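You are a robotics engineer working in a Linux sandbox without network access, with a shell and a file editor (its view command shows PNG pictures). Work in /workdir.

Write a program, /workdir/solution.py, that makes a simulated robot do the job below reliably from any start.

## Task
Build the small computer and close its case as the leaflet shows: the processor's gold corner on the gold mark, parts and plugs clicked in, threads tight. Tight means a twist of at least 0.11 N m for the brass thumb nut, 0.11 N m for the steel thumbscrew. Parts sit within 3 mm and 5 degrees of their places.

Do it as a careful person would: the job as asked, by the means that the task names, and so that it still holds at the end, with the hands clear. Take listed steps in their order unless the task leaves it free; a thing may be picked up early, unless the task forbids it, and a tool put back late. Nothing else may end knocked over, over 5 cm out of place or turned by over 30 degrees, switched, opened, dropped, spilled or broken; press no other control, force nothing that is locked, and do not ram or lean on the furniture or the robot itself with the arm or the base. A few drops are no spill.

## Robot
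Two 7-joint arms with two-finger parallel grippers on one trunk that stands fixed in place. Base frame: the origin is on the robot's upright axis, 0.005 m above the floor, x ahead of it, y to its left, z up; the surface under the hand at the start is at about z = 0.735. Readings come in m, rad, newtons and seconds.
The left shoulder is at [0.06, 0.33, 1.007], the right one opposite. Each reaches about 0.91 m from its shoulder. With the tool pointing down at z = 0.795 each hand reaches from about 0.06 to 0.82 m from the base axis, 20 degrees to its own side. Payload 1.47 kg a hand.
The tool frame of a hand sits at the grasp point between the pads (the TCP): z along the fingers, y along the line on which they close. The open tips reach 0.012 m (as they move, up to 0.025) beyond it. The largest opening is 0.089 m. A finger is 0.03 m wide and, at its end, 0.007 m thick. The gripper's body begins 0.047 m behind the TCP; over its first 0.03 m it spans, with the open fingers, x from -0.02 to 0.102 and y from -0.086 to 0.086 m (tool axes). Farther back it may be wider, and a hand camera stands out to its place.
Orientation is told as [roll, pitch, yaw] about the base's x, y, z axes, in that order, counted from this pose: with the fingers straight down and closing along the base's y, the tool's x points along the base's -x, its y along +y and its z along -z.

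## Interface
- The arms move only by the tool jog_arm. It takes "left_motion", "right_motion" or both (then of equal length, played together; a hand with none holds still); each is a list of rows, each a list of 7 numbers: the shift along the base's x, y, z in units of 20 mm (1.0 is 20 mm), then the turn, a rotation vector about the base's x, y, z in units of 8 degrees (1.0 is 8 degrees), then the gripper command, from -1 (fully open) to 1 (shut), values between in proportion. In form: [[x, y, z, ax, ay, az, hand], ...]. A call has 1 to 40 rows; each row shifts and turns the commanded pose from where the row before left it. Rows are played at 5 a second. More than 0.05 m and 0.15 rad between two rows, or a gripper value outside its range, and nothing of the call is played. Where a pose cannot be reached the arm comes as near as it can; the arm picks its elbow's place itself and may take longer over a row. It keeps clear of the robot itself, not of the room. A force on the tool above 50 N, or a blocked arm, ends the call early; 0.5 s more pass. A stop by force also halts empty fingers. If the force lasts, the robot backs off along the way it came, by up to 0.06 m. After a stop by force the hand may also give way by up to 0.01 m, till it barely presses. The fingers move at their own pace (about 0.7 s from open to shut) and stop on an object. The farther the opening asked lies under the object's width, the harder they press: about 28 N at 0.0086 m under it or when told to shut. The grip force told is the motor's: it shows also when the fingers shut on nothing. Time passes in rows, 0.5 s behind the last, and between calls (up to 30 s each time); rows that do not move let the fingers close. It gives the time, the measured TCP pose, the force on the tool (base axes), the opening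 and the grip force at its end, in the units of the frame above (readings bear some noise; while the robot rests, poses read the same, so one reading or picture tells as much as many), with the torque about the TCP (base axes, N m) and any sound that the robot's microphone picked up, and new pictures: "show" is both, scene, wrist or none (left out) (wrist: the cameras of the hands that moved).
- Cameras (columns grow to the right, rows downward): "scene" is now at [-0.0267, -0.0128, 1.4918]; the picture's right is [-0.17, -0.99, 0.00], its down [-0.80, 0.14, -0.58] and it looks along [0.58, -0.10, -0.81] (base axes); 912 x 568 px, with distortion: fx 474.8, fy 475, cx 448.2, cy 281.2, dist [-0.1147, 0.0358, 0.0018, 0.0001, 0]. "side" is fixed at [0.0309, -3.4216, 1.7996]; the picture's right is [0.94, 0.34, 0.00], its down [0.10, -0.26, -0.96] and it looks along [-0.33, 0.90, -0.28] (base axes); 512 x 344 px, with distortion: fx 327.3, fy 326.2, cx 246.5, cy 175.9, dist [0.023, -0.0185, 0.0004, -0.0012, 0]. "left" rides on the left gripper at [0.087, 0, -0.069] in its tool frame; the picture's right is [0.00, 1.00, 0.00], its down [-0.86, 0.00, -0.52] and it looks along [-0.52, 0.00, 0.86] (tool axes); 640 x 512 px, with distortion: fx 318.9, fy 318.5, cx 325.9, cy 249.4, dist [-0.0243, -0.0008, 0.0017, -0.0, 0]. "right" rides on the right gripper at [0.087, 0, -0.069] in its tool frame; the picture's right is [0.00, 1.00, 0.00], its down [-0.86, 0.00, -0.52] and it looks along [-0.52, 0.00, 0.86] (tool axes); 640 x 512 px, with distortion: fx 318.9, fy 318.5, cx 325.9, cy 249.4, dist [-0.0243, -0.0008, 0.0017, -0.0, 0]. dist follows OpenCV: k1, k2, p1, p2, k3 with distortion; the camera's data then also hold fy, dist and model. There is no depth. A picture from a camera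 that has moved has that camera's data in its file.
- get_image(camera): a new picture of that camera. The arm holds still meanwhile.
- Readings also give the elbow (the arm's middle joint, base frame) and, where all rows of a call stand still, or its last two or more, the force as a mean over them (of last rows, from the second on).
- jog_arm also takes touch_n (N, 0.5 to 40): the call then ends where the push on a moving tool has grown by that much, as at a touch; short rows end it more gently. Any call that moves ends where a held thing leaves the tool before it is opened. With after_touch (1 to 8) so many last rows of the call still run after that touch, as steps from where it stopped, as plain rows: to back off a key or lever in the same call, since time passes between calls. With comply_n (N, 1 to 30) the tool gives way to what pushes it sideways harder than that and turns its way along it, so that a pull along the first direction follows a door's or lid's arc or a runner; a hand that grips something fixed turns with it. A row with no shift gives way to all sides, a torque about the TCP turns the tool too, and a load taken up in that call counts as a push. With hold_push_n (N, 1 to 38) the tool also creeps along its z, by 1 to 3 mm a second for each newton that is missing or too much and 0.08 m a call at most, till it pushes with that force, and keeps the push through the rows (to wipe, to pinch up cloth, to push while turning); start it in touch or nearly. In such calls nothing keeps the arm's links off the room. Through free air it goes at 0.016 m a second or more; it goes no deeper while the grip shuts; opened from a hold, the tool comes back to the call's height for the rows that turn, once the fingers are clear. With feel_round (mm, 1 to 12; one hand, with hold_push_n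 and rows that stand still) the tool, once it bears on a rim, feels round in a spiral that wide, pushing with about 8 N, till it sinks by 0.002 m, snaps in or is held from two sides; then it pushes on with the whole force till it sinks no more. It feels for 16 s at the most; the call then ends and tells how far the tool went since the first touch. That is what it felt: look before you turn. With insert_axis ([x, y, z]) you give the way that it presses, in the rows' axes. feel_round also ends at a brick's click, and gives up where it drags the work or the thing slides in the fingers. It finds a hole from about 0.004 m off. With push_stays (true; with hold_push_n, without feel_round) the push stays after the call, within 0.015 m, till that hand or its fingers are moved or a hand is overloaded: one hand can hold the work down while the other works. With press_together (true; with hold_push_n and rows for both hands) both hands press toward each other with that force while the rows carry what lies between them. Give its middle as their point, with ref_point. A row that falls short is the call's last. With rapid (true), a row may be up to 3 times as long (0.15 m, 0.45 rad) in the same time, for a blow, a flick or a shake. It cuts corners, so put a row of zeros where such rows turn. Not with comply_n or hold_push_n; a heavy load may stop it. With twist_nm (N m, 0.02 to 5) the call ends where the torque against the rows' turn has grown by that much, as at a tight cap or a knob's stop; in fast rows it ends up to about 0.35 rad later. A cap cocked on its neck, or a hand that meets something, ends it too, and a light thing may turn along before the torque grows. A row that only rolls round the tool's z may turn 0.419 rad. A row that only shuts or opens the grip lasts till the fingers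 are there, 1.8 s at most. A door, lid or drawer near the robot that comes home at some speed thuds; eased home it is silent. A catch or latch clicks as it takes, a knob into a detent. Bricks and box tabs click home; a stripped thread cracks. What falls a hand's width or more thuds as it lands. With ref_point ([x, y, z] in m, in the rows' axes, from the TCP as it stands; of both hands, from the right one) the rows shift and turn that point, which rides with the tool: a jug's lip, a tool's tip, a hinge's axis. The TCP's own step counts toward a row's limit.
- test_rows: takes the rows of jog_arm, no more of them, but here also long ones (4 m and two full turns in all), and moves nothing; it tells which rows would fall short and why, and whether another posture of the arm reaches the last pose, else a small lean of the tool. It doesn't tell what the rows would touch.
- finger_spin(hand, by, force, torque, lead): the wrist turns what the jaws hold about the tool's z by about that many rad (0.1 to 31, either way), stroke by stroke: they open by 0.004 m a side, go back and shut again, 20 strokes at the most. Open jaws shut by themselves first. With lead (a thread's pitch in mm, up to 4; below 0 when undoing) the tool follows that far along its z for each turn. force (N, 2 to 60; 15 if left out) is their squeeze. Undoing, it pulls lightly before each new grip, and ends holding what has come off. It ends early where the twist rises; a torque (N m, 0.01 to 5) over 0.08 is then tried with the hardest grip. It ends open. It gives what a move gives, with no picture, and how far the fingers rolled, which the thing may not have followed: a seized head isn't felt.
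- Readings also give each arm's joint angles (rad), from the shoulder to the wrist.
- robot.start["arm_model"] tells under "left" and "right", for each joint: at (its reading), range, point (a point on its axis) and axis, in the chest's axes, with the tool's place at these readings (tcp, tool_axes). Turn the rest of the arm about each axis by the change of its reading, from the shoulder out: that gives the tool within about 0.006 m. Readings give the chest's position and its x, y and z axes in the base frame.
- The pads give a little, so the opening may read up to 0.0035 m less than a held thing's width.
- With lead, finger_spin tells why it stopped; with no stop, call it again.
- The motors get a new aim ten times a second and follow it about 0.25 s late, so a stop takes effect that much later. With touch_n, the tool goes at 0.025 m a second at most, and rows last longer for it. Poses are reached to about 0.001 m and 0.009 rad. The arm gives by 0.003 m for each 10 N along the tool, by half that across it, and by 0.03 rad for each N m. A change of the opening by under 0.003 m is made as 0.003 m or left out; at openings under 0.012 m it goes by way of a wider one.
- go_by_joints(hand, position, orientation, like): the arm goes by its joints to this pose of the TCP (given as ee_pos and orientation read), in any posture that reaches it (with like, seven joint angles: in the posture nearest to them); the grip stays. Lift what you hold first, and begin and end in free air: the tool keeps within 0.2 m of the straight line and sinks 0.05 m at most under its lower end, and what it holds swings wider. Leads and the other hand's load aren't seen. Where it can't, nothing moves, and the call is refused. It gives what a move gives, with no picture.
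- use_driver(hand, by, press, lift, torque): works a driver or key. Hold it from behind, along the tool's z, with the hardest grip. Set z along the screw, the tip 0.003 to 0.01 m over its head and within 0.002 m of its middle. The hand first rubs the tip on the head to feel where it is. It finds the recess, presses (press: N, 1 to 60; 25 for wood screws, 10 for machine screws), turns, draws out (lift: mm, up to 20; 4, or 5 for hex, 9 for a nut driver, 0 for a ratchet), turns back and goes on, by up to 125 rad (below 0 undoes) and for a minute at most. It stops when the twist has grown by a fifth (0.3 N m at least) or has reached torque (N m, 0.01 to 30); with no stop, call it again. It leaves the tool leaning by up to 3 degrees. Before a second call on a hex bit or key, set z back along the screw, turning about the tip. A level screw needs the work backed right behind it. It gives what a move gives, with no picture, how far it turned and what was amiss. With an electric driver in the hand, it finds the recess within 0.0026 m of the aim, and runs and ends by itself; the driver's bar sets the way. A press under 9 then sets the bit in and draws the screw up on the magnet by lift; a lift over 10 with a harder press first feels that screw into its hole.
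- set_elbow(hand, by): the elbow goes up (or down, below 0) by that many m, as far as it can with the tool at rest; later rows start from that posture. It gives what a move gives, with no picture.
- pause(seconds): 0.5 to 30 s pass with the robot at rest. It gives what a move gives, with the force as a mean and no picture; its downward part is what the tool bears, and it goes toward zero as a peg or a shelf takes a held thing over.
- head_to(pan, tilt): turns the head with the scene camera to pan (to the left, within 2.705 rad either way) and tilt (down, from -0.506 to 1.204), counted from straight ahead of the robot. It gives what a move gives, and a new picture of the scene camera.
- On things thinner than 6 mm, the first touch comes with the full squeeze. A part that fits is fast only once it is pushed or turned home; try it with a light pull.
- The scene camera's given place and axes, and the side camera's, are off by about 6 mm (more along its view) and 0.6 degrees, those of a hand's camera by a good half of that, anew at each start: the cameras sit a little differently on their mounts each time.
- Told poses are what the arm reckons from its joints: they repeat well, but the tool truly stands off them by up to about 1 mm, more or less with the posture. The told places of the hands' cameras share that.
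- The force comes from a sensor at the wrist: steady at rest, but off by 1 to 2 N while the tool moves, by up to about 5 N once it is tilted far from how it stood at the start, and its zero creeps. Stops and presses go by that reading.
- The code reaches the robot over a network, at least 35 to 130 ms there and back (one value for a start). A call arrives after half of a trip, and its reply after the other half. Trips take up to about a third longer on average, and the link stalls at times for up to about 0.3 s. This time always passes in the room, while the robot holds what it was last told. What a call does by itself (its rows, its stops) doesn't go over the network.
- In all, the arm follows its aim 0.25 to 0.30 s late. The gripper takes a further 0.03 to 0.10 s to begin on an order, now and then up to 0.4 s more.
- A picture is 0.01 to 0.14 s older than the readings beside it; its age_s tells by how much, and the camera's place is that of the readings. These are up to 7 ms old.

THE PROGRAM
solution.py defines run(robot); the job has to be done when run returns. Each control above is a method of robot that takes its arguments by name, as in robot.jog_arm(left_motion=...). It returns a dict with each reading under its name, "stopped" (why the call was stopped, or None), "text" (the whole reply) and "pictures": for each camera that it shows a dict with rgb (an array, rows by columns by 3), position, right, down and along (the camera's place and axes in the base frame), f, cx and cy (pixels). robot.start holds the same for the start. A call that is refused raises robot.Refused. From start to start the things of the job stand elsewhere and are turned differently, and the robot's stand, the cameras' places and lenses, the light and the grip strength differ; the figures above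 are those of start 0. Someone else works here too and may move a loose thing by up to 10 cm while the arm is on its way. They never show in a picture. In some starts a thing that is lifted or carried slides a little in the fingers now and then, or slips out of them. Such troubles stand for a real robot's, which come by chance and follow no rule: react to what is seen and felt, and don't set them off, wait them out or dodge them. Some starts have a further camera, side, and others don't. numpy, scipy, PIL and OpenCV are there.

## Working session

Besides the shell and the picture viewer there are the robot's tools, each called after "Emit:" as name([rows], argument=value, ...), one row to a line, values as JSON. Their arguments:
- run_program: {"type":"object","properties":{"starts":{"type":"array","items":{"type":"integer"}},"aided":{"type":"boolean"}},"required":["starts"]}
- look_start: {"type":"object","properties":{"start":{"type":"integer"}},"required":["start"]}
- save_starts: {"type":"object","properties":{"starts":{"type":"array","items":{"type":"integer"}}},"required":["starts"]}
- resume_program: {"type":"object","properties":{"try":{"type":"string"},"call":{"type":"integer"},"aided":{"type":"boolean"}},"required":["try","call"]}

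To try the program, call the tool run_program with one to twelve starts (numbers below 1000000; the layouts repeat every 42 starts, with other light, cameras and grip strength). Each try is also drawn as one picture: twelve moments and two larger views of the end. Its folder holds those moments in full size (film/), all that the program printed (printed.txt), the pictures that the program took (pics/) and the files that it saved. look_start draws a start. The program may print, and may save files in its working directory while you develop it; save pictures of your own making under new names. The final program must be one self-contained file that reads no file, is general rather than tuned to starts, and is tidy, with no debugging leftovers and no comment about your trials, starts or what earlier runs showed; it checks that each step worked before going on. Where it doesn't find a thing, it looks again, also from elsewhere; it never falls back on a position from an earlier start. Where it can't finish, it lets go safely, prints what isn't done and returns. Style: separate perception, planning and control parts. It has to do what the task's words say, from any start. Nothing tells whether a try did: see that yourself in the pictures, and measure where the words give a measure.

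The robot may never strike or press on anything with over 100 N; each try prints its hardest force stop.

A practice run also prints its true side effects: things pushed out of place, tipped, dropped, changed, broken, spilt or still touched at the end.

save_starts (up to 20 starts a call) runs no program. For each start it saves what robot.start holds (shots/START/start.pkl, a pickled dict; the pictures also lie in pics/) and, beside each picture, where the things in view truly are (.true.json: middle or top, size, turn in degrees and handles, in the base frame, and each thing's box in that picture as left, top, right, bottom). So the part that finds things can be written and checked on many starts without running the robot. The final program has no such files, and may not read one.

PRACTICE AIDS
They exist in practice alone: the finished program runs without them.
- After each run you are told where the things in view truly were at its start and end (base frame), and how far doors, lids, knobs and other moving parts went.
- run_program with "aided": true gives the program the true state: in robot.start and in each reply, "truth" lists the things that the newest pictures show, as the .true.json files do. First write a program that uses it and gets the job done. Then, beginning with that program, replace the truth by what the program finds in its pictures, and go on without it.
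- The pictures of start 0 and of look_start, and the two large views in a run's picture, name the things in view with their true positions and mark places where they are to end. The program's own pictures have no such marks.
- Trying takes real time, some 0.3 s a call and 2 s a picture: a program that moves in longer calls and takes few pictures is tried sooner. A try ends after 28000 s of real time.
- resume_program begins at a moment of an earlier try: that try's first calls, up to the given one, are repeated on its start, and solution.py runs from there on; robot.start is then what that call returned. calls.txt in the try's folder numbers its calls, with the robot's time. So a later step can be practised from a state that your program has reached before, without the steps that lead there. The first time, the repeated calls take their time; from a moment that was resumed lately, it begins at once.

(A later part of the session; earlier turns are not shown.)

```bash
cd /workdir && cat dev/lab.py | head -30; cat src/n_grasps.py
```

```text
import glob,os,sys,pickle,time
os.makedirs('/tmp/t',exist_ok=True); os.chdir('/tmp/t')
for _f in sorted(glob.glob('/workdir/src/*.py'))+['/workdir/dev/devlog.py']: exec(compile(open(_f).read(),_f,'exec'))
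os.chdir('/workdir'); sys.path.insert(0,'/workdir/dev')
from tools import mont
np.set_printoptions(precision=2,suppress=True,linewidth=200,legacy='1.25')
log=print
def load_view(f,mounts=None):
    d=pickle.load(open(f,'rb')); v=View.__new__(View); v.touch=None; v.__dict__.update(d); v.blinds=Shape(*d['blinds']); v.mount=np.eye(4) if mounts is None else mounts[v.side]; v.name=os.path.basename(f)[2:-4]; v.n=int(v.name.split('_')[0]); return v
def load_run(run,mounts=None,pat='*'):
    return sorted((load_view(f,mounts) for f in glob.glob(f'/workdir/runs/{run}/v_{pat}.pkl')),key=lambda v:v.n)
def gam(im,g=0.7): return (255*(im/255.)**g).astype(np.uint8)
def upright(v,im):
    d=v.T[2,:2] if v.T[2,2]>-0.95 else v.T[0,:2]
    if abs(d[1])>abs(d[0]): return np.ascontiguousarray(im if d[1]<0 else im[::-1,::-1])
    return np.ascontiguousarray(np.rot90(im,1 if d[0]>0 else -1))
def onz(v,uv,z):
    n=cv2.undistortPoints(np.array(uv,float).reshape(-1,1,2),v.K,v.dist).reshape(-1,2); r=np.c_[n,np.ones(len(n))]@v.T[:3,:3].T
    return v.eye+r*((z-v.eye[2])/r[:,2])[:,None]
def overlay(v,S,scenery,scale=3,g=0.7,crop=None,pad=8,size=None,dots=True):
    e=Edges(v,S,scenery,2.5)
    if not len(e.points): crop=crop or (0,0,640,512)
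    x0,y0,x1,y1=crop or (*np.maximum(e.pixels.min(0)-pad,0).astype(int),*(e.pixels.max(0)+pad).astype(int))
    if size: scale=size/max(x1-x0,y1-y0)
    im=cv2.resize(gam(v.rgb[y0:y1,x0:x1,::-1],g),None,fx=scale,fy=scale,interpolation=cv2.INTER_CUBIC)
    if len(e.points) and dots:
        pl,st=peaks(e.response(3)); ok=(st*(abs(pl)<0.8)).max(1)>0.4
        for q,o in zip((e.pixels-(x0,y0)+.5)*scale-.5,ok): cv2.circle(im,tuple((q*8).astype(int)),7 if scale>1.5 else 3,(255,255,0) if o else (255,0,255),-1,cv2.LINE_8,3)
    return upright(v,im)
APPROACH = 0.055
HOVER = 0.008
HAND_OVER_COST, SET_ASIDE_COST = 3.0, 11.0
CRAMPED_COST, DESPERATE_COST = 9.0, 15.0
STROKE = 1.6  # rad of one turning stroke on a thread
HOOD_LIFT, HOOD_TURNING_PLACE = 0.14, (0.56, -0.33)
GIVING_SLACK, TAKING_SLACK = 0.012, 0.018
EASY_REACH = 0.85  # from a shoulder
DRAG_GRIPS = (top_pinch(0 * Z, X, 0) + top_pinch(0 * Z, Y, 0)  # on a top at the origin, to be dragged along x
              + [grip for lean in (33, 43) for grip in pinch(-5 * bearing(0, 90 + lean), -bearing(0, lean), X, 0, lean / 60)])


@dataclass(eq=False)
class Stance:
    """How a hand stands to a part, and the opening that leaves its fingers room there."""
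    hand: "Hand"
    grip: Grip
    twin: np.ndarray
    opening: float
    cost: float
    later: list = ()

    def tool(self, part_pose, back=0.0):
        return part_pose @ self.twin @ self.grip.backed(back)


def cheapest(stances):
    return min((stance for stance in stances if np.isfinite(stance.cost)), key=lambda stance: stance.cost, default=None)


def backward(T, distance):
    return T @ shift(z=-distance)


def upward(T, distance):
    return shift(z=1.3 * distance) @ T


def stroke_from(T):
    """The poses through which a stroke turns a part down its thread."""
    return [T @ turn(-Z * STROKE * share) for share in (0.5, 1)]


def finger_room(poses, width, scenery):
    """The opening for a grip that passes through some tool poses, and a cost that grows as the room shrinks."""
    scenery = scenery.near(poses[0][:3, 3], 0.3)

    def free(opening, nudge=np.eye(4)):
        return all(gripper_shape(min(opening, WIDEST)).at(nudge @ T).clearance(scenery, 0.002) > 0.2 * MM for T in poses)

    slacks = list(itertools.takewhile(lambda slack: free(width + slack), np.array((0, 3, 5, 8, 12, 18, 26)) * MM))
    if len(slacks) < 2:
        return WIDEST, np.inf
    sideways = unit(np.cross(poses[0][:3, 1], Z))
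    blocked = sum(not free(width + slacks[-1] / 2, shift(*sideways * step * MM)) for step in (-4, -1.5, 1.5, 4))
    opening = min(width + min(slacks[-1], MM + 0.65 * slacks[-1]), WIDEST)
    return opening, 0.15 * (7 - len(slacks)) ** 2 + 0.5 * blocked ** 2


def waists(part):
    """Places where a part as it lies has two opposite faces side by side: the middle, the way across and the width."""
    shape, up, found = part.shape[part.shape.hard], part.T[2, :3], {}
    for i in np.argsort(-np.prod(shape.half, 1))[:3]:
        R, half, centre = shape.R[i], shape.half[i], shape.centre[i]
        closings = list(R.T)
        if shape.round[i]:
            level = unit(np.cross(R[:, 2], up + 0.01 * R[:, 0]))
            closings[:2] = axis_rotations(R[:, 2], np.array((0, -12, 12, -24, 24, -60, 60, 90)) * DEG) @ level
        closings = [way for way in closings if abs(way @ up) < 0.85]
        if part.has_lead:  # not across a lead
            closings = [way for way in closings if abs(way[2]) < 0.5]
        along = R[:, half.argmax()] * half.max()
        places = [centre] + [centre + share * along for share in (-0.7, 0.7) if half.max() > 0.012]
        for closing, place, at_top in itertools.product(closings, places, (False, True)):
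            if at_top:
                rise = unit(up - closing * (closing @ up))
                place = place + rise * (0.999 - shape[[i]].cast(place + rise, -rise[None])[0])
            (near, _, facing_near), (far, _, facing_far) = (shape.cast(place + side * closing, -side * closing[None]) for side in (1, -1))
            if min(facing_near[0] @ closing, -facing_far[0] @ closing) > 0.98 and 2 - near[0] - far[0] < WIDEST - 0.01:
                middle = place + closing * (far - near) / 2
                cell = tuple(np.r_[middle * 400, np.abs(closing) * 20, closing @ up * 20].round())
                found[cell] = middle, closing, 2 - near[0] - far[0]
    return found.values()


def loose_grips(part, scenery):
    """Grips from above that have room on a part as it lies, with the deepest bite for each way of standing to it."""
    def room(grip, slack, shape):
        return gripper_shape(grip.width + slack).at(grip.T).clearance(shape, 0.002)

    up, scenery = part.T[2, :3], scenery.near(part.T[:3, 3], 0.25).at(inverse(part.T))
    leans = [0] + [side * lean for lean in (0.25, 0.45, 0.65, 0.85) for side in (-1, 1)]
    for (middle, closing, width), lean, aside in itertools.product(waists(part), leans, (0, -12, 12)):
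        along = unit(closing * (closing @ up) - up + lean * np.cross(closing, up))
        lever = np.linalg.norm(np.cross(middle - part.middle, up))
        for bite in (14, 8, 4, 2.5, 1.5):
            tips = middle / MM + bite * along + aside * np.cross(closing, along)
            cost = 3 / min(bite, 15 - abs(aside)) + 30 * lever + abs(lean)
            grips = [grip for grip in pinch(tips, along, closing, round(width / MM, 1), cost)
                     if all(room(grip, slack, scenery) > 0.2 * MM for slack in (3 * MM, 0))]
            if grips and room(grips[0], 1.5 * MM, part.shape) > 0.5 * MM:
                yield from grips
                break


@functools.lru_cache(200)
def second_grips(part, grip):
    """The grips that have room on a part beside a first one: each with its twin, its opening and a cost."""
    def swept(width, slack):
        opened = gripper_shape(min(width + slack, WIDEST))
        return Shape.join([gripper_shape(width), opened, opened.at(shift(z=-0.025))])

    holding, found = swept(grip.width, GIVING_SLACK).at(grip.T), []
    for new in (*part.grips, *part.spare_grips):
        taking = swept(new.width, TAKING_SLACK).at(new.T)
        for twin in (twin for twin in part.twins if (twin @ new.T)[:3, 2] @ grip.T[:3, 2] < 0.3):
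            room = taking.at(twin).clearance(holding, 0.005)
            if room > -0.5 * MM:
                cost = 4 * max(0, 1.5 - room / MM) - 50 * room
                found.append((new, twin, min(new.width + TAKING_SLACK, WIDEST), cost))
    return found


class Planner:
    """Chooses grips, viewpoints and routes for the hands as they stand in the scene."""

    def __init__(self, scene, hands):
        self.scene, self.hands = scene, hands
        self.failures = []  # the hands and tool poses at which a step went wrong
        self.graze = 0.0    # by how much the fingers may overlap the scenery, once they have found no room
        self.parked = {hand: Reach(hand.kinematics, scene.obstacles()).posture([self.parking(hand)])[0] for hand in hands}

    @staticmethod
    def parking(hand):
        return facing(-Z, X, (0.4, 0.34 if hand.side == "left" else -0.43, 1.13))

    def partner(self, hand):
        return self.hands[hand is self.hands[0]]

    def blame(self, hand, T):
        """A cost that makes a hand stand otherwise where a step has gone wrong before."""
        return sum(1 + (gap(T, tool)[1] < 0.1) for other, tool in self.failures if other is hand and gap(T, tool)[0] < 0.12)

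    def reach(self, hand, partner_joints=None, without=None, hands_meet=False, load=None):
        partner = self.partner(hand)
        joints = partner.joints if partner_joints is None else partner_joints
        places, radii = Reach(partner.kinematics, None, load=partner.load).balls(joints)
        count = len(partner.kinematics.ball_radii if hands_meet else radii)
        return Reach(hand.kinematics, self.scene.obstacles(hand.part, without), (places[:, :count], radii[:count]), load or hand.load, hand.refusals)

    def route_to(self, hand, joints):
        return self.reach(hand).route(hand.joints, joints, hand.trail)

    def route(self, hand, poses):
        """Postures that lead to above the first pose, in a posture that suits them all; None if there are none."""
        reach = self.reach(hand, hands_meet=bool(self.partner(hand).part))
        joints, cost = reach.posture([reach.above(poses[0]), *poses], hand.joints)
        return self.route_to(hand, joints) if np.isfinite(cost) else None

    def is_free(self, part):
        """Whether a part can be swung about with the arm."""
        return not part.has_lead and part is not self.scene.hood and not part.engaged

    def carrying(self, part, start, end):
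        """The poses through which a plug or the hood is carried straight; none for parts that swing with the arm."""
        if part.has_lead:
            return [shift(*self.scene.case.T[:3, :3] @ part.detour * MM) @ halfway(start, end), end]
        if part is not self.scene.hood:
            return []
        height, yaw = self.scene.level + HOOD_LIFT, wrap(yaw_of(end) - yaw_of(start))
        turning = [flat_pose(*HOOD_TURNING_PLACE, height, yaw_of(start) + angle) for angle in np.linspace(0, yaw, 6)]
        nearer = shift(*self.scene.case.T[:3, 0] * min(0, 0.62 - start[0, 3])) @ start
        return [shift(z=0.04) @ start] + [shift(z=height - T[2, 3]) @ T for T in (nearer, *turning, end)] + [end]

    def stances(self, part, part_pose, hand, grip, way_out, carried=(), twins=None):
        """A stance for each twin of a part at a pose; `way_out` gives the tool's pose before or after."""
        scenery = self.scene.finger_obstacles(part, self.graze)
        load = None if grip in part.presses else part.bounds.at(inverse(grip.T))
        reach = self.reach(hand, self.parked[self.partner(hand)], part, load=load)
        for twin in twins or part.twins:
            T, *later = (pose @ twin @ grip.T for pose in (part_pose, *carried))
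            if T[2, 2] < -0.3:
                opening, cost = finger_room([T, way_out(T, 0.02), way_out(T, APPROACH), *later], grip.width, scenery)
                if np.isfinite(cost):
                    cost += reach.posture([reach.above(way_out(T, APPROACH)), T, *later])[1]
                    yield Stance(hand, grip, twin, opening, cost + self.blame(hand, T) + 0.1 * grip.cost, later)

    def seating(self, part, hand, grip):
        """The best stance for setting a part into its seat with a grip."""
        if part.threaded and (grip.T[2, 2] > -0.87 or abs(grip.T[2, 1]) > 0.1):
            return None
        seat = self.scene.case.T @ shift(z=part.drop) @ part.seat
        further = stroke_from(seat) if part.threaded else []
        if part.has_lead and not hand.part:
            further = self.carrying(part, seat, self.scene.case.T @ part.meeting)
        return cheapest(self.stances(part, seat, hand, grip, upward, further))

    def pressing(self, part):
        """The best stance for pressing on the top of a part that rests in its seat."""
        return cheapest(stance for hand, grip in itertools.product(self.hands, part.presses)
                        for stance in self.stances(part, self.scene.case.T @ part.seat, hand, grip, upward))

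    def can_lay(self, hand, T):
        """Whether the hand can bring its part to a pose from above."""
        stances = self.stances(hand.part, shift(z=0.002) @ T, hand, hand.grip, upward, twins=hand.part.twins[:1])
        return cheapest(stances) is not None

    def free_place(self, hand):
        """A pose at which the held part touches the bench in a free place, or None. It is turned otherwise after each failure."""
        part, scene = hand.part, self.scene
        spots = apply(scene.case.T, [(x, y, 0.02) for x in np.arange(-0.17, 0.16, 0.03) for y in np.arange(-0.5, 0.52, 0.03)])
        room = scene.obstacles(part, scene.bench).distance(spots) - part.size
        attitude = hand.aim if hand.aim[2, 2] < -0.7 else facing(-Z, X)
        costs = 0.05 * np.linalg.norm(spots - hand.aim[:3, 3], axis=1) - np.minimum(room, 0.06)
        held = Shape.join([part.shape, gripper_shape(hand.grip.width).at(hand.grip.T)])
        for spot in spots[np.argsort(costs)[:40]]:
            for way in turns(4):
                lying = pose((turn(Z * len(self.failures)) @ way @ attitude)[:3, :3], spot) @ inverse(hand.grip.T)
                lying = shift(z=scene.level - held.at(lying).corners()[:, 2].min()) @ lying
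                if self.can_lay(hand, lying):
                    return lying
        return None

    def takings(self, part, giver, grip, costs):
        """The stances in which the other hand can take a part from a grip, with the costs from there on."""
        taker = self.partner(giver)
        if part.engaged or part.has_lead and giver.side == "left":
            return []
        return [Stance(taker, new, twin, opening, HAND_OVER_COST + new.cost + costs[taker, new] + cost)
                for new, twin, opening, cost in second_grips(part, grip) if np.isfinite(costs[taker, new])]

    def costs_to_seat(self, part):
        """For each hand and grip, the cost of getting the part seated from there, by hand-overs if need be."""
        costs = {}
        for hand, grip in itertools.product(self.hands, (*part.grips, *part.spare_grips)):
            seating = self.seating(part, hand, grip) if grip in part.grips else None
            costs[hand, grip] = seating.cost if seating else np.inf
        for _ in range(2 if part.spare_grips else 0):
            costs = {key: min([cost, *(stance.cost for stance in self.takings(part, *key, costs))]) for key, cost in costs.items()}
        return costs

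    def picking(self, part, costs):
        """The stance in which to pick a part up: with its own grips if they have room, else with any that has."""
        def rated(hand, grip, onward, twins):
            for stance in self.stances(part, part.T, hand, grip, backward, carried, twins):
                stance.cost += grip.cost + onward + 3 * abs(stance.tool(part.T)[2, 1])
                yield stance

        carried = self.carrying(part, part.T, self.scene.case.T @ (part.meeting if part.has_lead else part.seat))
        if self.scene.is_on_thread(part):
            carried = stroke_from(part.T)
        twins = CELL_TURNS if part.shape is CELL and not part.home else part.twins
        best = cheapest(stance for key, cost in costs.items() if np.isfinite(cost) for stance in rated(*key, cost, twins))
        if part is self.scene.hood or best and best.cost < (SET_ASIDE_COST + 2 if carried else CRAMPED_COST - 1):
            return best
        scenery = self.scene.finger_obstacles(part, self.graze)
        grips = sorted(loose_grips(part, scenery), key=lambda grip: grip.cost + finger_room([part.T @ grip.T], grip.width, scenery)[1])
        loose = (stance for grip in grips for hand in self.hands for stance in rated(hand, grip, 1, part.twins[:1]) if np.isfinite(stance.cost))
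        for count, stance in enumerate(itertools.islice(loose, 720 // len(part.twins))):
            if not best or stance.cost < best.cost:
                ways = [self.seating(part, stance.hand, stance.grip), *self.takings(part, stance.hand, stance.grip, costs)]
                stance.cost += min([SET_ASIDE_COST - 1, *(way.cost for way in ways if way)])
                best = cheapest([stance, best or stance])
            if count > 60 and best.cost < CRAMPED_COST:
                break
        return best

    def dragging(self, part):
        """The stance for dragging a part by its top, a little way to where it has more room."""
        scene, placed = self.scene, part.placed
        scenery, points = scene.scenery(part, scene.bench), placed.inner_points(100)
        length = max(part.T[:3, :3].T * part.bounds.half.T * (1, 1, 0), key=np.linalg.norm)
        overlap = min(0, placed.clearance(scenery)) - 2.5 * MM

        def is_open(step):
            return (scene.bench.placed.distance(np.r_[(part.centre + 2 * step)[:2], scene.level]) < MM
                    and all(placed.at(shift(*share * step)).clearance(scenery) > overlap for share in (0.25, 0.5, 0.75, 1)))

        def gain(step):
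            stretch = min(np.linalg.norm(part.centre + step - hand.kinematics.shoulder) for hand in self.hands)
            room = np.minimum(scenery.distance(points + step + 0.012 * Z), 0.04).mean()
            return room - 0.5 * max(0, stretch - EASY_REACH)

        steps = sorted((distance * way[:3, :3] @ unit(length) for distance in (0.045, 0.02) for way in turns(16)), key=gain, reverse=True)
        places = [part.centre + share * length for share in (0, -0.5, 0.5)]
        tops = [place + Z * (1 - min(2, *placed.cast(place + Z, -Z[None])[0])) for place in places]
        for step, top in itertools.product(filter(is_open, steps), (top for top in tops if top[2] > scene.level)):
            frame = inverse(part.T) @ facing(Z, step, top)
            grips = [Grip(frame @ grip.T, 0, 10 * grip.cost) for grip in DRAG_GRIPS]
            stance = cheapest(stance for hand, grip in itertools.product(self.hands, grips)
                              for stance in self.stances(part, part.T, hand, grip, backward, [shift(*step) @ part.T], part.twins[:1]))
            if stance:
                return stance
        return None

    def picking_cost(self, part, hood_pose):
        """What it would cost to pick a part up and seat it if the hood stood at that pose."""
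        hood = self.scene.hood
        hood.T, actual = hood_pose, hood.T
        stance, hood.T = self.picking(part, self.costs_to_seat(part)), actual
        return stance.cost if stance else np.inf

    def hood_removal(self, part):
        """The stance for taking the hood to a free place right of the case, away from a part."""
        hood, scenery = self.scene.hood, self.scene.scenery(self.scene.hood, self.scene.bench)
        places = [self.scene.case.T @ flat_pose(x, y, 0, yaw * DEG)
                  for x in (0, 0.05, -0.05, 0.1, 0.16) for y in (-0.43, -0.47, -0.39, -0.32) for yaw in (-90, 90)]
        free = [shift(z=0.012) @ T for T in places if HOOD_BULK.at(T).clearance(scenery) > 0.015]
        free.sort(key=lambda T: -min(HOOD_BULK.at(T).distance(part.centre), 0.1))
        return cheapest(stance for T in free[:8] for grip in hood.grips
                        for stance in self.stances(hood, hood.T, self.hands[1], grip, backward, self.carrying(hood, hood.T, T)))

    def way_up(self, hand):
        """The pose above a hand at which it is clear of everything: drawn toward the shoulder if it is out of reach."""
        reach, inward = self.reach(hand), unit((hand.kinematics.shoulder - hand.aim[:3, 3]) * (1, 1, 0))
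        poses = (reach.above(shift(*inward * distance) @ hand.aim) for distance in (0, 0.015, 0.03, 0.06))
        return next((T for T in poses if len(hand.kinematics.postures(T))), hand.aim)

    def meeting_poses(self, giver, taken, reach):
        """Poses in free air at which the held part could pass to a second tool pose in its frame, each with a cost."""
        given = giver.grip.T
        spread = facing(unit(given[:3, 2] - taken[:3, 2]), given[:3, 2] + taken[:3, 2] + 0.01 * given[:3, 0], giver.part.middle)
        toward_taker = facing(-Y if giver.side == "left" else Y, -Z) @ inverse(spread)
        rolls = (0, -35, 35) if given[:3, 2] @ taken[:3, 2] > -0.9 else (0, -90, 90, 180)
        for (y, cost), yaw, roll in itertools.product(((0.2, 0), (0.08, 0.3)), (0, -35, 35), rolls):
            place = apply(self.scene.case.T, (-0.05, y, 0.06))
            T = shift(*place) @ turn(Z * yaw * DEG) @ turn(Y * roll * DEG) @ toward_taker
            T = max((reach.above(T @ tool) @ inverse(tool) for tool in (given, taken)), key=lambda raised: raised[2, 3])
            yield T, cost + 4 * (T[2, 3] - self.scene.level)

    def meeting(self, giver, taking):
        """The pose at which a part is best handed over, and its cost."""
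        part, taken, case = giver.part, taking.tool(np.eye(4)), self.scene.case.T
        alone, best = Reach(giver.kinematics, self.scene.obstacles(part), load=giver.load), (None, np.inf)
        options = [(case @ part.meeting, 0)] if part.has_lead else self.meeting_poses(giver, taken, alone)
        for T, surcharge in options:
            joints, cost = alone.posture([T @ giver.grip.T, backward(T @ giver.grip.T, APPROACH)], giver.joints)
            cost += surcharge + self.blame(giver, T @ giver.grip.T) + self.blame(taking.hand, T @ taken)
            if cost < best[1]:
                beside = self.reach(taking.hand, joints, part, hands_meet=True)
                before, onward = backward(T @ taken, 2 * APPROACH), self.carrying(part, T, case @ part.seat)
                way = [beside.above(before), before, *(later @ taken for later in (T, *onward))]
                best = min(best, (T, cost + beside.posture(way)[1]), key=lambda option: option[1])
        return best

    def route_to_see(self, hand, target, sights):
        """A route to the first sight of a target (direction, distance, camera sides) that the hand can get to."""
        partner = self.partner(hand)
        partner_reach = Reach(partner.kinematics, self.scene.obstacles())
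        raised = partner_reach.posture([shift(z=0.04) @ partner.aim], partner.joints, 20)[0]
        reach = self.reach(hand, None if raised is None else np.array([partner.joints, raised]))
        for direction, distance, sides in sights:
            poses = [T for T in (tool_to_see(target, direction, distance, side) for side in sides) if reach.hand_room(T) > 0.022]
            joints, cost, T = min(((*reach.posture([T], hand.joints, backhand=0), T) for T in poses), key=lambda option: option[1], default=(0, np.inf, 0))
            if cost < 1.3 and reach.room(joints).min() > 0.018:
                route = reach.route(hand.joints, joints, hand.trail, roundabout=False)
                if route:
                    return route
        return []

    def route_to_watch(self, holder):
        """A route to where the other hand's camera best tells where a held part is."""
        part, hand = holder.part, self.partner(holder)
        foot = part.T @ shift(z=part.depth / 2)
        scenery = Shape.join([self.scene.scenery(part), gripper_shape(holder.width).at(holder.T)])
        target, nearest = apply(part.T, part.middle * (1, 1, 0.5)), 0.19 + part.size

        def information(camera):
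            edges = Edges(View.imagined(camera), part.placed, scenery, 3 + 30 * part.size)
            J = edges.jacobian(foot) * np.repeat((MM, DEG), 3) * edges.weight[:, None]
            return J.T @ J

        def doubt(direction):
            variances = np.diag(np.linalg.inv(known + information(facing(-direction, Z, target + direction * nearest))))
            toward_holder = unit(holder.kinematics.shoulder - target) - unit(hand.kinematics.shoulder - target)
            return variances @ (1, 1, 0.3, 0.1, 0.1, 0) * (1 + 6 * max(0, toward_holder @ direction))

        def sides(direction):
            return [side * unit(np.cross(Z, direction)) - Z for side in (0, -1, 1, -9, 9)]

        known = information(holder.T @ CAMERA_ON_TOOL) + np.eye(6)
        directions = [bearing(azimuth, tilt) for azimuth in range(0, 360, 30) for tilt in (40, 58)]
        sights = [(value * (nearest + further) ** 2, direction, nearest + further)
                  for direction, value in zip(directions, map(doubt, directions)) for further in (0, 0.04, 0.09)]
        sights.sort(key=lambda sight: sight[0])
        return self.route_to_see(hand, target, [(way, distance, sides(way)) for _, way, distance in sights])
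```

```bash
cd /workdir && sed -n 105,135p /tmp/dry_130.out | cut -c1-220; sed -n 485,520p /tmp/dry_130.out | cut -c1-220
```

```text
  RESULT cooler [0. 0. 0. 0. 0. 0.]
      #80 t=166.0 R go_  p [ 375.6 -144.8  942. ] err [0. 0. 0.] F [0. 0. 0.] w 38.0   q [ 0.43 -0.64  0.21  2.85  2.78  0.12 -1.25]
      #81 t=168.5 R go_  p [ 487.4 -121.5 1152.7] err [0. 0. 0.] F [0. 0. 0.] w 38.0   q [ 0.04 -0.52  0.13  2.41  1.4   0.85 -0.78]
      #82 t=171.0 R go_  p [ 400. -430. 1130.] err [0. 0. 0.] F [0. 0. 0.] w 38.0   q [-0.36 -0.4   0.05  1.96  0.02  1.58 -0.31]
  cpu 10.0
PART rear thumb nut
      #83 t=171.7 L jog  p [557.8 -12.5 865.4] err [ 0.  0. -0.] F [0. 0. 0.] w 70.0  
      #84 t=174.2 L go_  p [ 400.  340. 1130.] err [0. 0. 0.] F [0. 0. 0.] w 70.0   q [-0.12 -0.44  0.07  2.    0.03  1.59 -0.06]
      #85 t=176.7 R go_  p [ 567.7 -163.3 1220.5] err [0. 0. 0.] F [0. 0. 0.] w 38.0   q [ 0.5  -0.41 -0.18  2.22  1.26  0.34 -1.07]
      #86 t=179.2 R go_  p [ 320.9 -197.   956. ] err [0. 0. 0.] F [0. 0. 0.] w 38.0   q [ 1.35 -0.42 -0.42  2.48  2.5  -0.9  -1.82]
      #87 t=181.7 R go_  p [320.9 -74.  956. ] err [0. 0. 0.] F [0. 0. 0.] w 38.0   q [ 1.29 -0.03 -0.21  2.15  2.67 -0.88 -1.78]
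      #88 t=184.2 R go_  p [ 413.2 -135.6  956. ] err [0. 0. 0.] F [0. 0. 0.] w 38.0   q [ 0.13  0.01  0.58  2.07  2.76 -0.79 -2.19]
FAILED Failed: the fingers have no room to take the rear thumb nut
      #89 t=186.7 R go_  p [ 315.9 -207.  1006. ] err [0. 0. 0.] F [0. 0. 0.] w 38.0   q [ 0.99 -0.45 -0.17  2.37  2.7  -0.98 -2.11]
      #90 t=189.2 R go_  p [ 315.9  -64.  1006. ] err [0. 0. 0.] F [0. 0. 0.] w 38.0   q [ 1.02 -0.05  0.06  2.02  2.73 -1.02 -1.87]
      #91 t=191.7 R go_  p [ 502.8    8.6 1167.2] err [0. 0. 0.] F [0. 0. 0.] w 38.0   q [ 0.75 -0.26  0.08  2.26  1.24 -0.12 -0.57]
      #92 t=194.2 R go_  p [ 423.2 -135.5 1006. ] err [0. 0. 0.] F [0. 0. 0.] w 38.0   q [ 0.48 -0.46  0.09  2.49 -0.25  0.78  0.72]
      #93 t=196.7 R go_  p [ 479.1  -50.4 1121.5] err [0. 0. 0.] F [0. 0. 0.] w 38.0   q [ 0.92 -0.44 -0.16  2.49  1.13 -0.06 -0.55]
      #94 t=199.2 R go_  p [ 320.9 -197.   956. ] err [0. 0. 0.] F [0. 0. 0.] w 38.0   q [ 1.35 -0.42 -0.42  2.48  2.5  -0.9  -1.82]
      #95 t=201.7 R go_  p [320.9 -74.  956. ] err [0. 0. 0.] F [0. 0. 0.] w 38.0   q [ 1.29 -0.03 -0.21  2.15  2.67 -0.88 -1.78]
      #96 t=204.2 R go_  p [ 413.2 -135.6  956. ] err [0. 0. 0.] F [0. 0. 0.] w 38.0   q [ 0.13  0.01  0.58  2.07  2.76 -0.79 -2.19]
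FAILED Failed: the fingers have no room to take the rear thumb nut
      #97 t=206.7 R go_  p [ 315.9 -207.  1006. ] err [0. 0. 0.] F [0. 0. 0.] w 38.0   q [ 0.99 -0.45 -0.17  2.37  2.7  -0.98 -2.11]
      #98 t=209.2 R go_  p [ 315.9  -64.  1006. ] err [0. 0. 0.] F [0. 0. 0.] w 38.0   q [ 1.02 -0.05  0.06  2.02  2.73 -1.02 -1.87]
      #99 t=211.7 R go_  p [ 502.8    8.6 1167.2] err [0. 0. 0.] F [0. 0. 0.] w 38.0   q [ 0.75 -0.26  0.08  2.26  1.24 -0.12 -0.57]
      #100 t=214.2 R go_  p [ 423.2 -135.5 1006. ] err [0. 0. 0.] F [0. 0. 0.] w 38.0   q [ 0.48 -0.46  0.09  2.49 -0.25  0.78  0.72]
  pick left 10 cost 13.59 width 8.0 open 11.0 [ 392.3 -127.   775.9 -155.6   12.8  -71.6]
      #101 t=216.7 R go_  p [ 400. -430. 1130.] err [0. 0. 0.] F [0. 0. 0.] w 38.0   q [-0.22 -0.4  -0.05  1.96 -0.02  1.58 -0.27]
      #102 t=217.4 L jog  p [ 400.  340. 1130.] err [0. 0. 0.] F [0. 0. 0.] w 58.0  
      #103 t=219.9 L go_  p [ 286.4 -283.6 1077.8] err [0. 0. 0.] F [0. 0. 0.] w 58.0   q [ 1.16  0.28  0.2   1.56 -0.59  0.93  0.68]
      #104 t=222.4 L go_  p [ 405.5 -237.3 1088.3] err [0. 0. 0.] F [0. 0. 0.] w 58.0   q [ 1.09  0.39  0.07  1.32 -0.45  1.13  1.  ]
      #383 t=772.7 R jog  p [600.6 -22.7 843. ] err [0. 0. 0.] F [0. 0. 0.] w 30.0  
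      #384 t=774.4 R jog  p [600.6 -22.7 883. ] err [0. 0. 0.] F [0. 0. 0.] w 30.0  
  RESULT rear thumb nut [0. 0. 0. 0. 0. 0.]
  cpu 33.4
PART front thumb nut
      #385 t=775.1 R jog  p [600.6 -22.7 913. ] err [0. 0. 0.] F [0. 0. 0.] w 30.0  
      #386 t=775.8 R jog  p [600.6 -22.7 913. ] err [0. 0. 0.] F [0. 0. 0.] w 18.0  
      #387 t=778.3 R go_  p [ 610.7   20.2 1119.7] err [0. 0. 0.] F [0. 0. 0.] w 18.0   q [ 0.85  0.07 -0.23  1.96  1.09  0.13 -0.31]
      #388 t=780.8 R go_  p [ 376.8 -246.6  956. ] err [0. 0. 0.] F [0. 0. 0.] w 18.0   q [ 1.19 -0.38 -0.57  2.4   2.53 -0.81 -2.15]
      #389 t=783.3 R go_  p [ 376.8 -123.6  956. ] err [0. 0. 0.] F [0. 0. 0.] w 18.0   q [ 1.25 -0.06 -0.4   2.15  2.7  -0.81 -2.03]
      #390 t=785.8 R go_  p [ 469.  -185.1  956. ] err [0. 0. 0.] F [0. 0. 0.] w 18.0   q [ 0.06  0.08  0.45  1.98  2.81 -0.76 -2.44]
FAILED Failed: the fingers have no room to take the front thumb nut
      #391 t=788.3 R go_  p [ 371.8 -256.6 1006. ] err [0. 0. 0.] F [0. 0. 0.] w 18.0   q [ 0.74 -0.37 -0.26  2.27  2.78 -0.89 -2.48]
      #392 t=790.8 R go_  p [ 371.8 -113.6 1006. ] err [0. 0. 0.] F [0. 0. 0.] w 18.0   q [ 0.92 -0.08 -0.07  2.03  2.77 -0.95 -2.11]
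      #393 t=793.3 R go_  p [ 479.  -185.1 1006. ] err [0. 0. 0.] F [0. 0. 0.] w 18.0   q [-0.25  0.1   0.77  1.83  2.81 -0.9  -2.48]
      #394 t=795.8 R go_  p [ 376.8 -246.6  956. ] err [0. 0. 0.] F [0. 0. 0.] w 18.0   q [ 0.82 -0.31 -0.31  2.37  2.71 -0.75 -2.36]
      #395 t=798.3 R go_  p [ 376.8 -123.6  956. ] err [0. 0. 0.] F [0. 0. 0.] w 18.0   q [ 0.75 -0.05  0.07  2.15  2.74 -0.8  -2.07]
      #396 t=800.8 R go_  p [ 469.  -185.1  956. ] err [0. 0. 0.] F [0. 0. 0.] w 18.0   q [ 0.06  0.08  0.45  1.98  2.81 -0.76 -2.44]
FAILED Failed: the fingers have no room to take the front thumb nut
      #397 t=803.3 R go_  p [ 371.8 -256.6 1006. ] err [0. 0. 0.] F [0. 0. 0.] w 18.0   q [ 0.74 -0.37 -0.26  2.27  2.78 -0.89 -2.48]
      #398 t=805.8 R go_  p [ 371.8 -113.6 1006. ] err [0. 0. 0.] F [0. 0. 0.] w 18.0   q [ 0.92 -0.08 -0.07  2.03  2.77 -0.95 -2.11]
      #399 t=808.3 R go_  p [ 479.  -185.1 1006. ] err [0. 0. 0.] F [0. 0. 0.] w 18.0   q [-0.25  0.1   0.77  1.83  2.81 -0.9  -2.48]
      #400 t=810.8 R go_  p [ 376.8 -246.6  956. ] err [0. 0. 0.] F [0. 0. 0.] w 18.0   q [ 0.82 -0.31 -0.31  2.37  2.71 -0.75 -2.36]
      #401 t=813.3 R go_  p [ 376.8 -123.6  956. ] err [0. 0. 0.] F [0. 0. 0.] w 18.0   q [ 0.75 -0.05  0.07  2.15  2.74 -0.8  -2.07]
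      #402 t=815.8 R go_  p [ 469.  -185.1  956. ] err [0. 0. 0.] F [0. 0. 0.] w 18.0   q [ 0.06  0.08  0.45  1.98  2.81 -0.76 -2.44]
FAILED Failed: the fingers have no room to take the front thumb nut
      #403 t=818.3 R go_  p [ 371.8 -256.6 1006. ] err [0. 0. 0.] F [0. 0. 0.] w 18.0   q [ 0.74 -0.37 -0.26  2.27  2.78 -0.89 -2.48]
      #404 t=820.8 R go_  p [ 371.8 -113.6 1006. ] err [0. 0. 0.] F [0. 0. 0.] w 18.0   q [ 0.92 -0.08 -0.07  2.03  2.77 -0.95 -2.11]
      #405 t=823.3 R go_  p [ 479.  -185.1 1006. ] err [0. 0. 0.] F [0. 0. 0.] w 18.0   q [-0.25  0.1   0.77  1.83  2.81 -0.9  -2.48]
      #406 t=825.8 R go_  p [ 376.8 -246.6  956. ] err [0. 0. 0.] F [0. 0. 0.] w 18.0   q [ 0.82 -0.31 -0.31  2.37  2.71 -0.75 -2.36]
      #407 t=828.3 R go_  p [ 376.8 -123.6  956. ] err [0. 0. 0.] F [0. 0. 0.] w 18.0   q [ 0.75 -0.05  0.07  2.15  2.74 -0.8  -2.07]
      #408 t=830.8 R go_  p [ 469.  -185.1  956. ] err [0. 0. 0.] F [0. 0. 0.] w 18.0   q [ 0.06  0.08  0.45  1.98  2.81 -0.76 -2.44]
FAILED Failed: the fingers have no room to take the front thumb nut
GAVEUP front thumb nut the fingers have no room to take the front thumb nut
  cpu 82.8
PART clock cell
```

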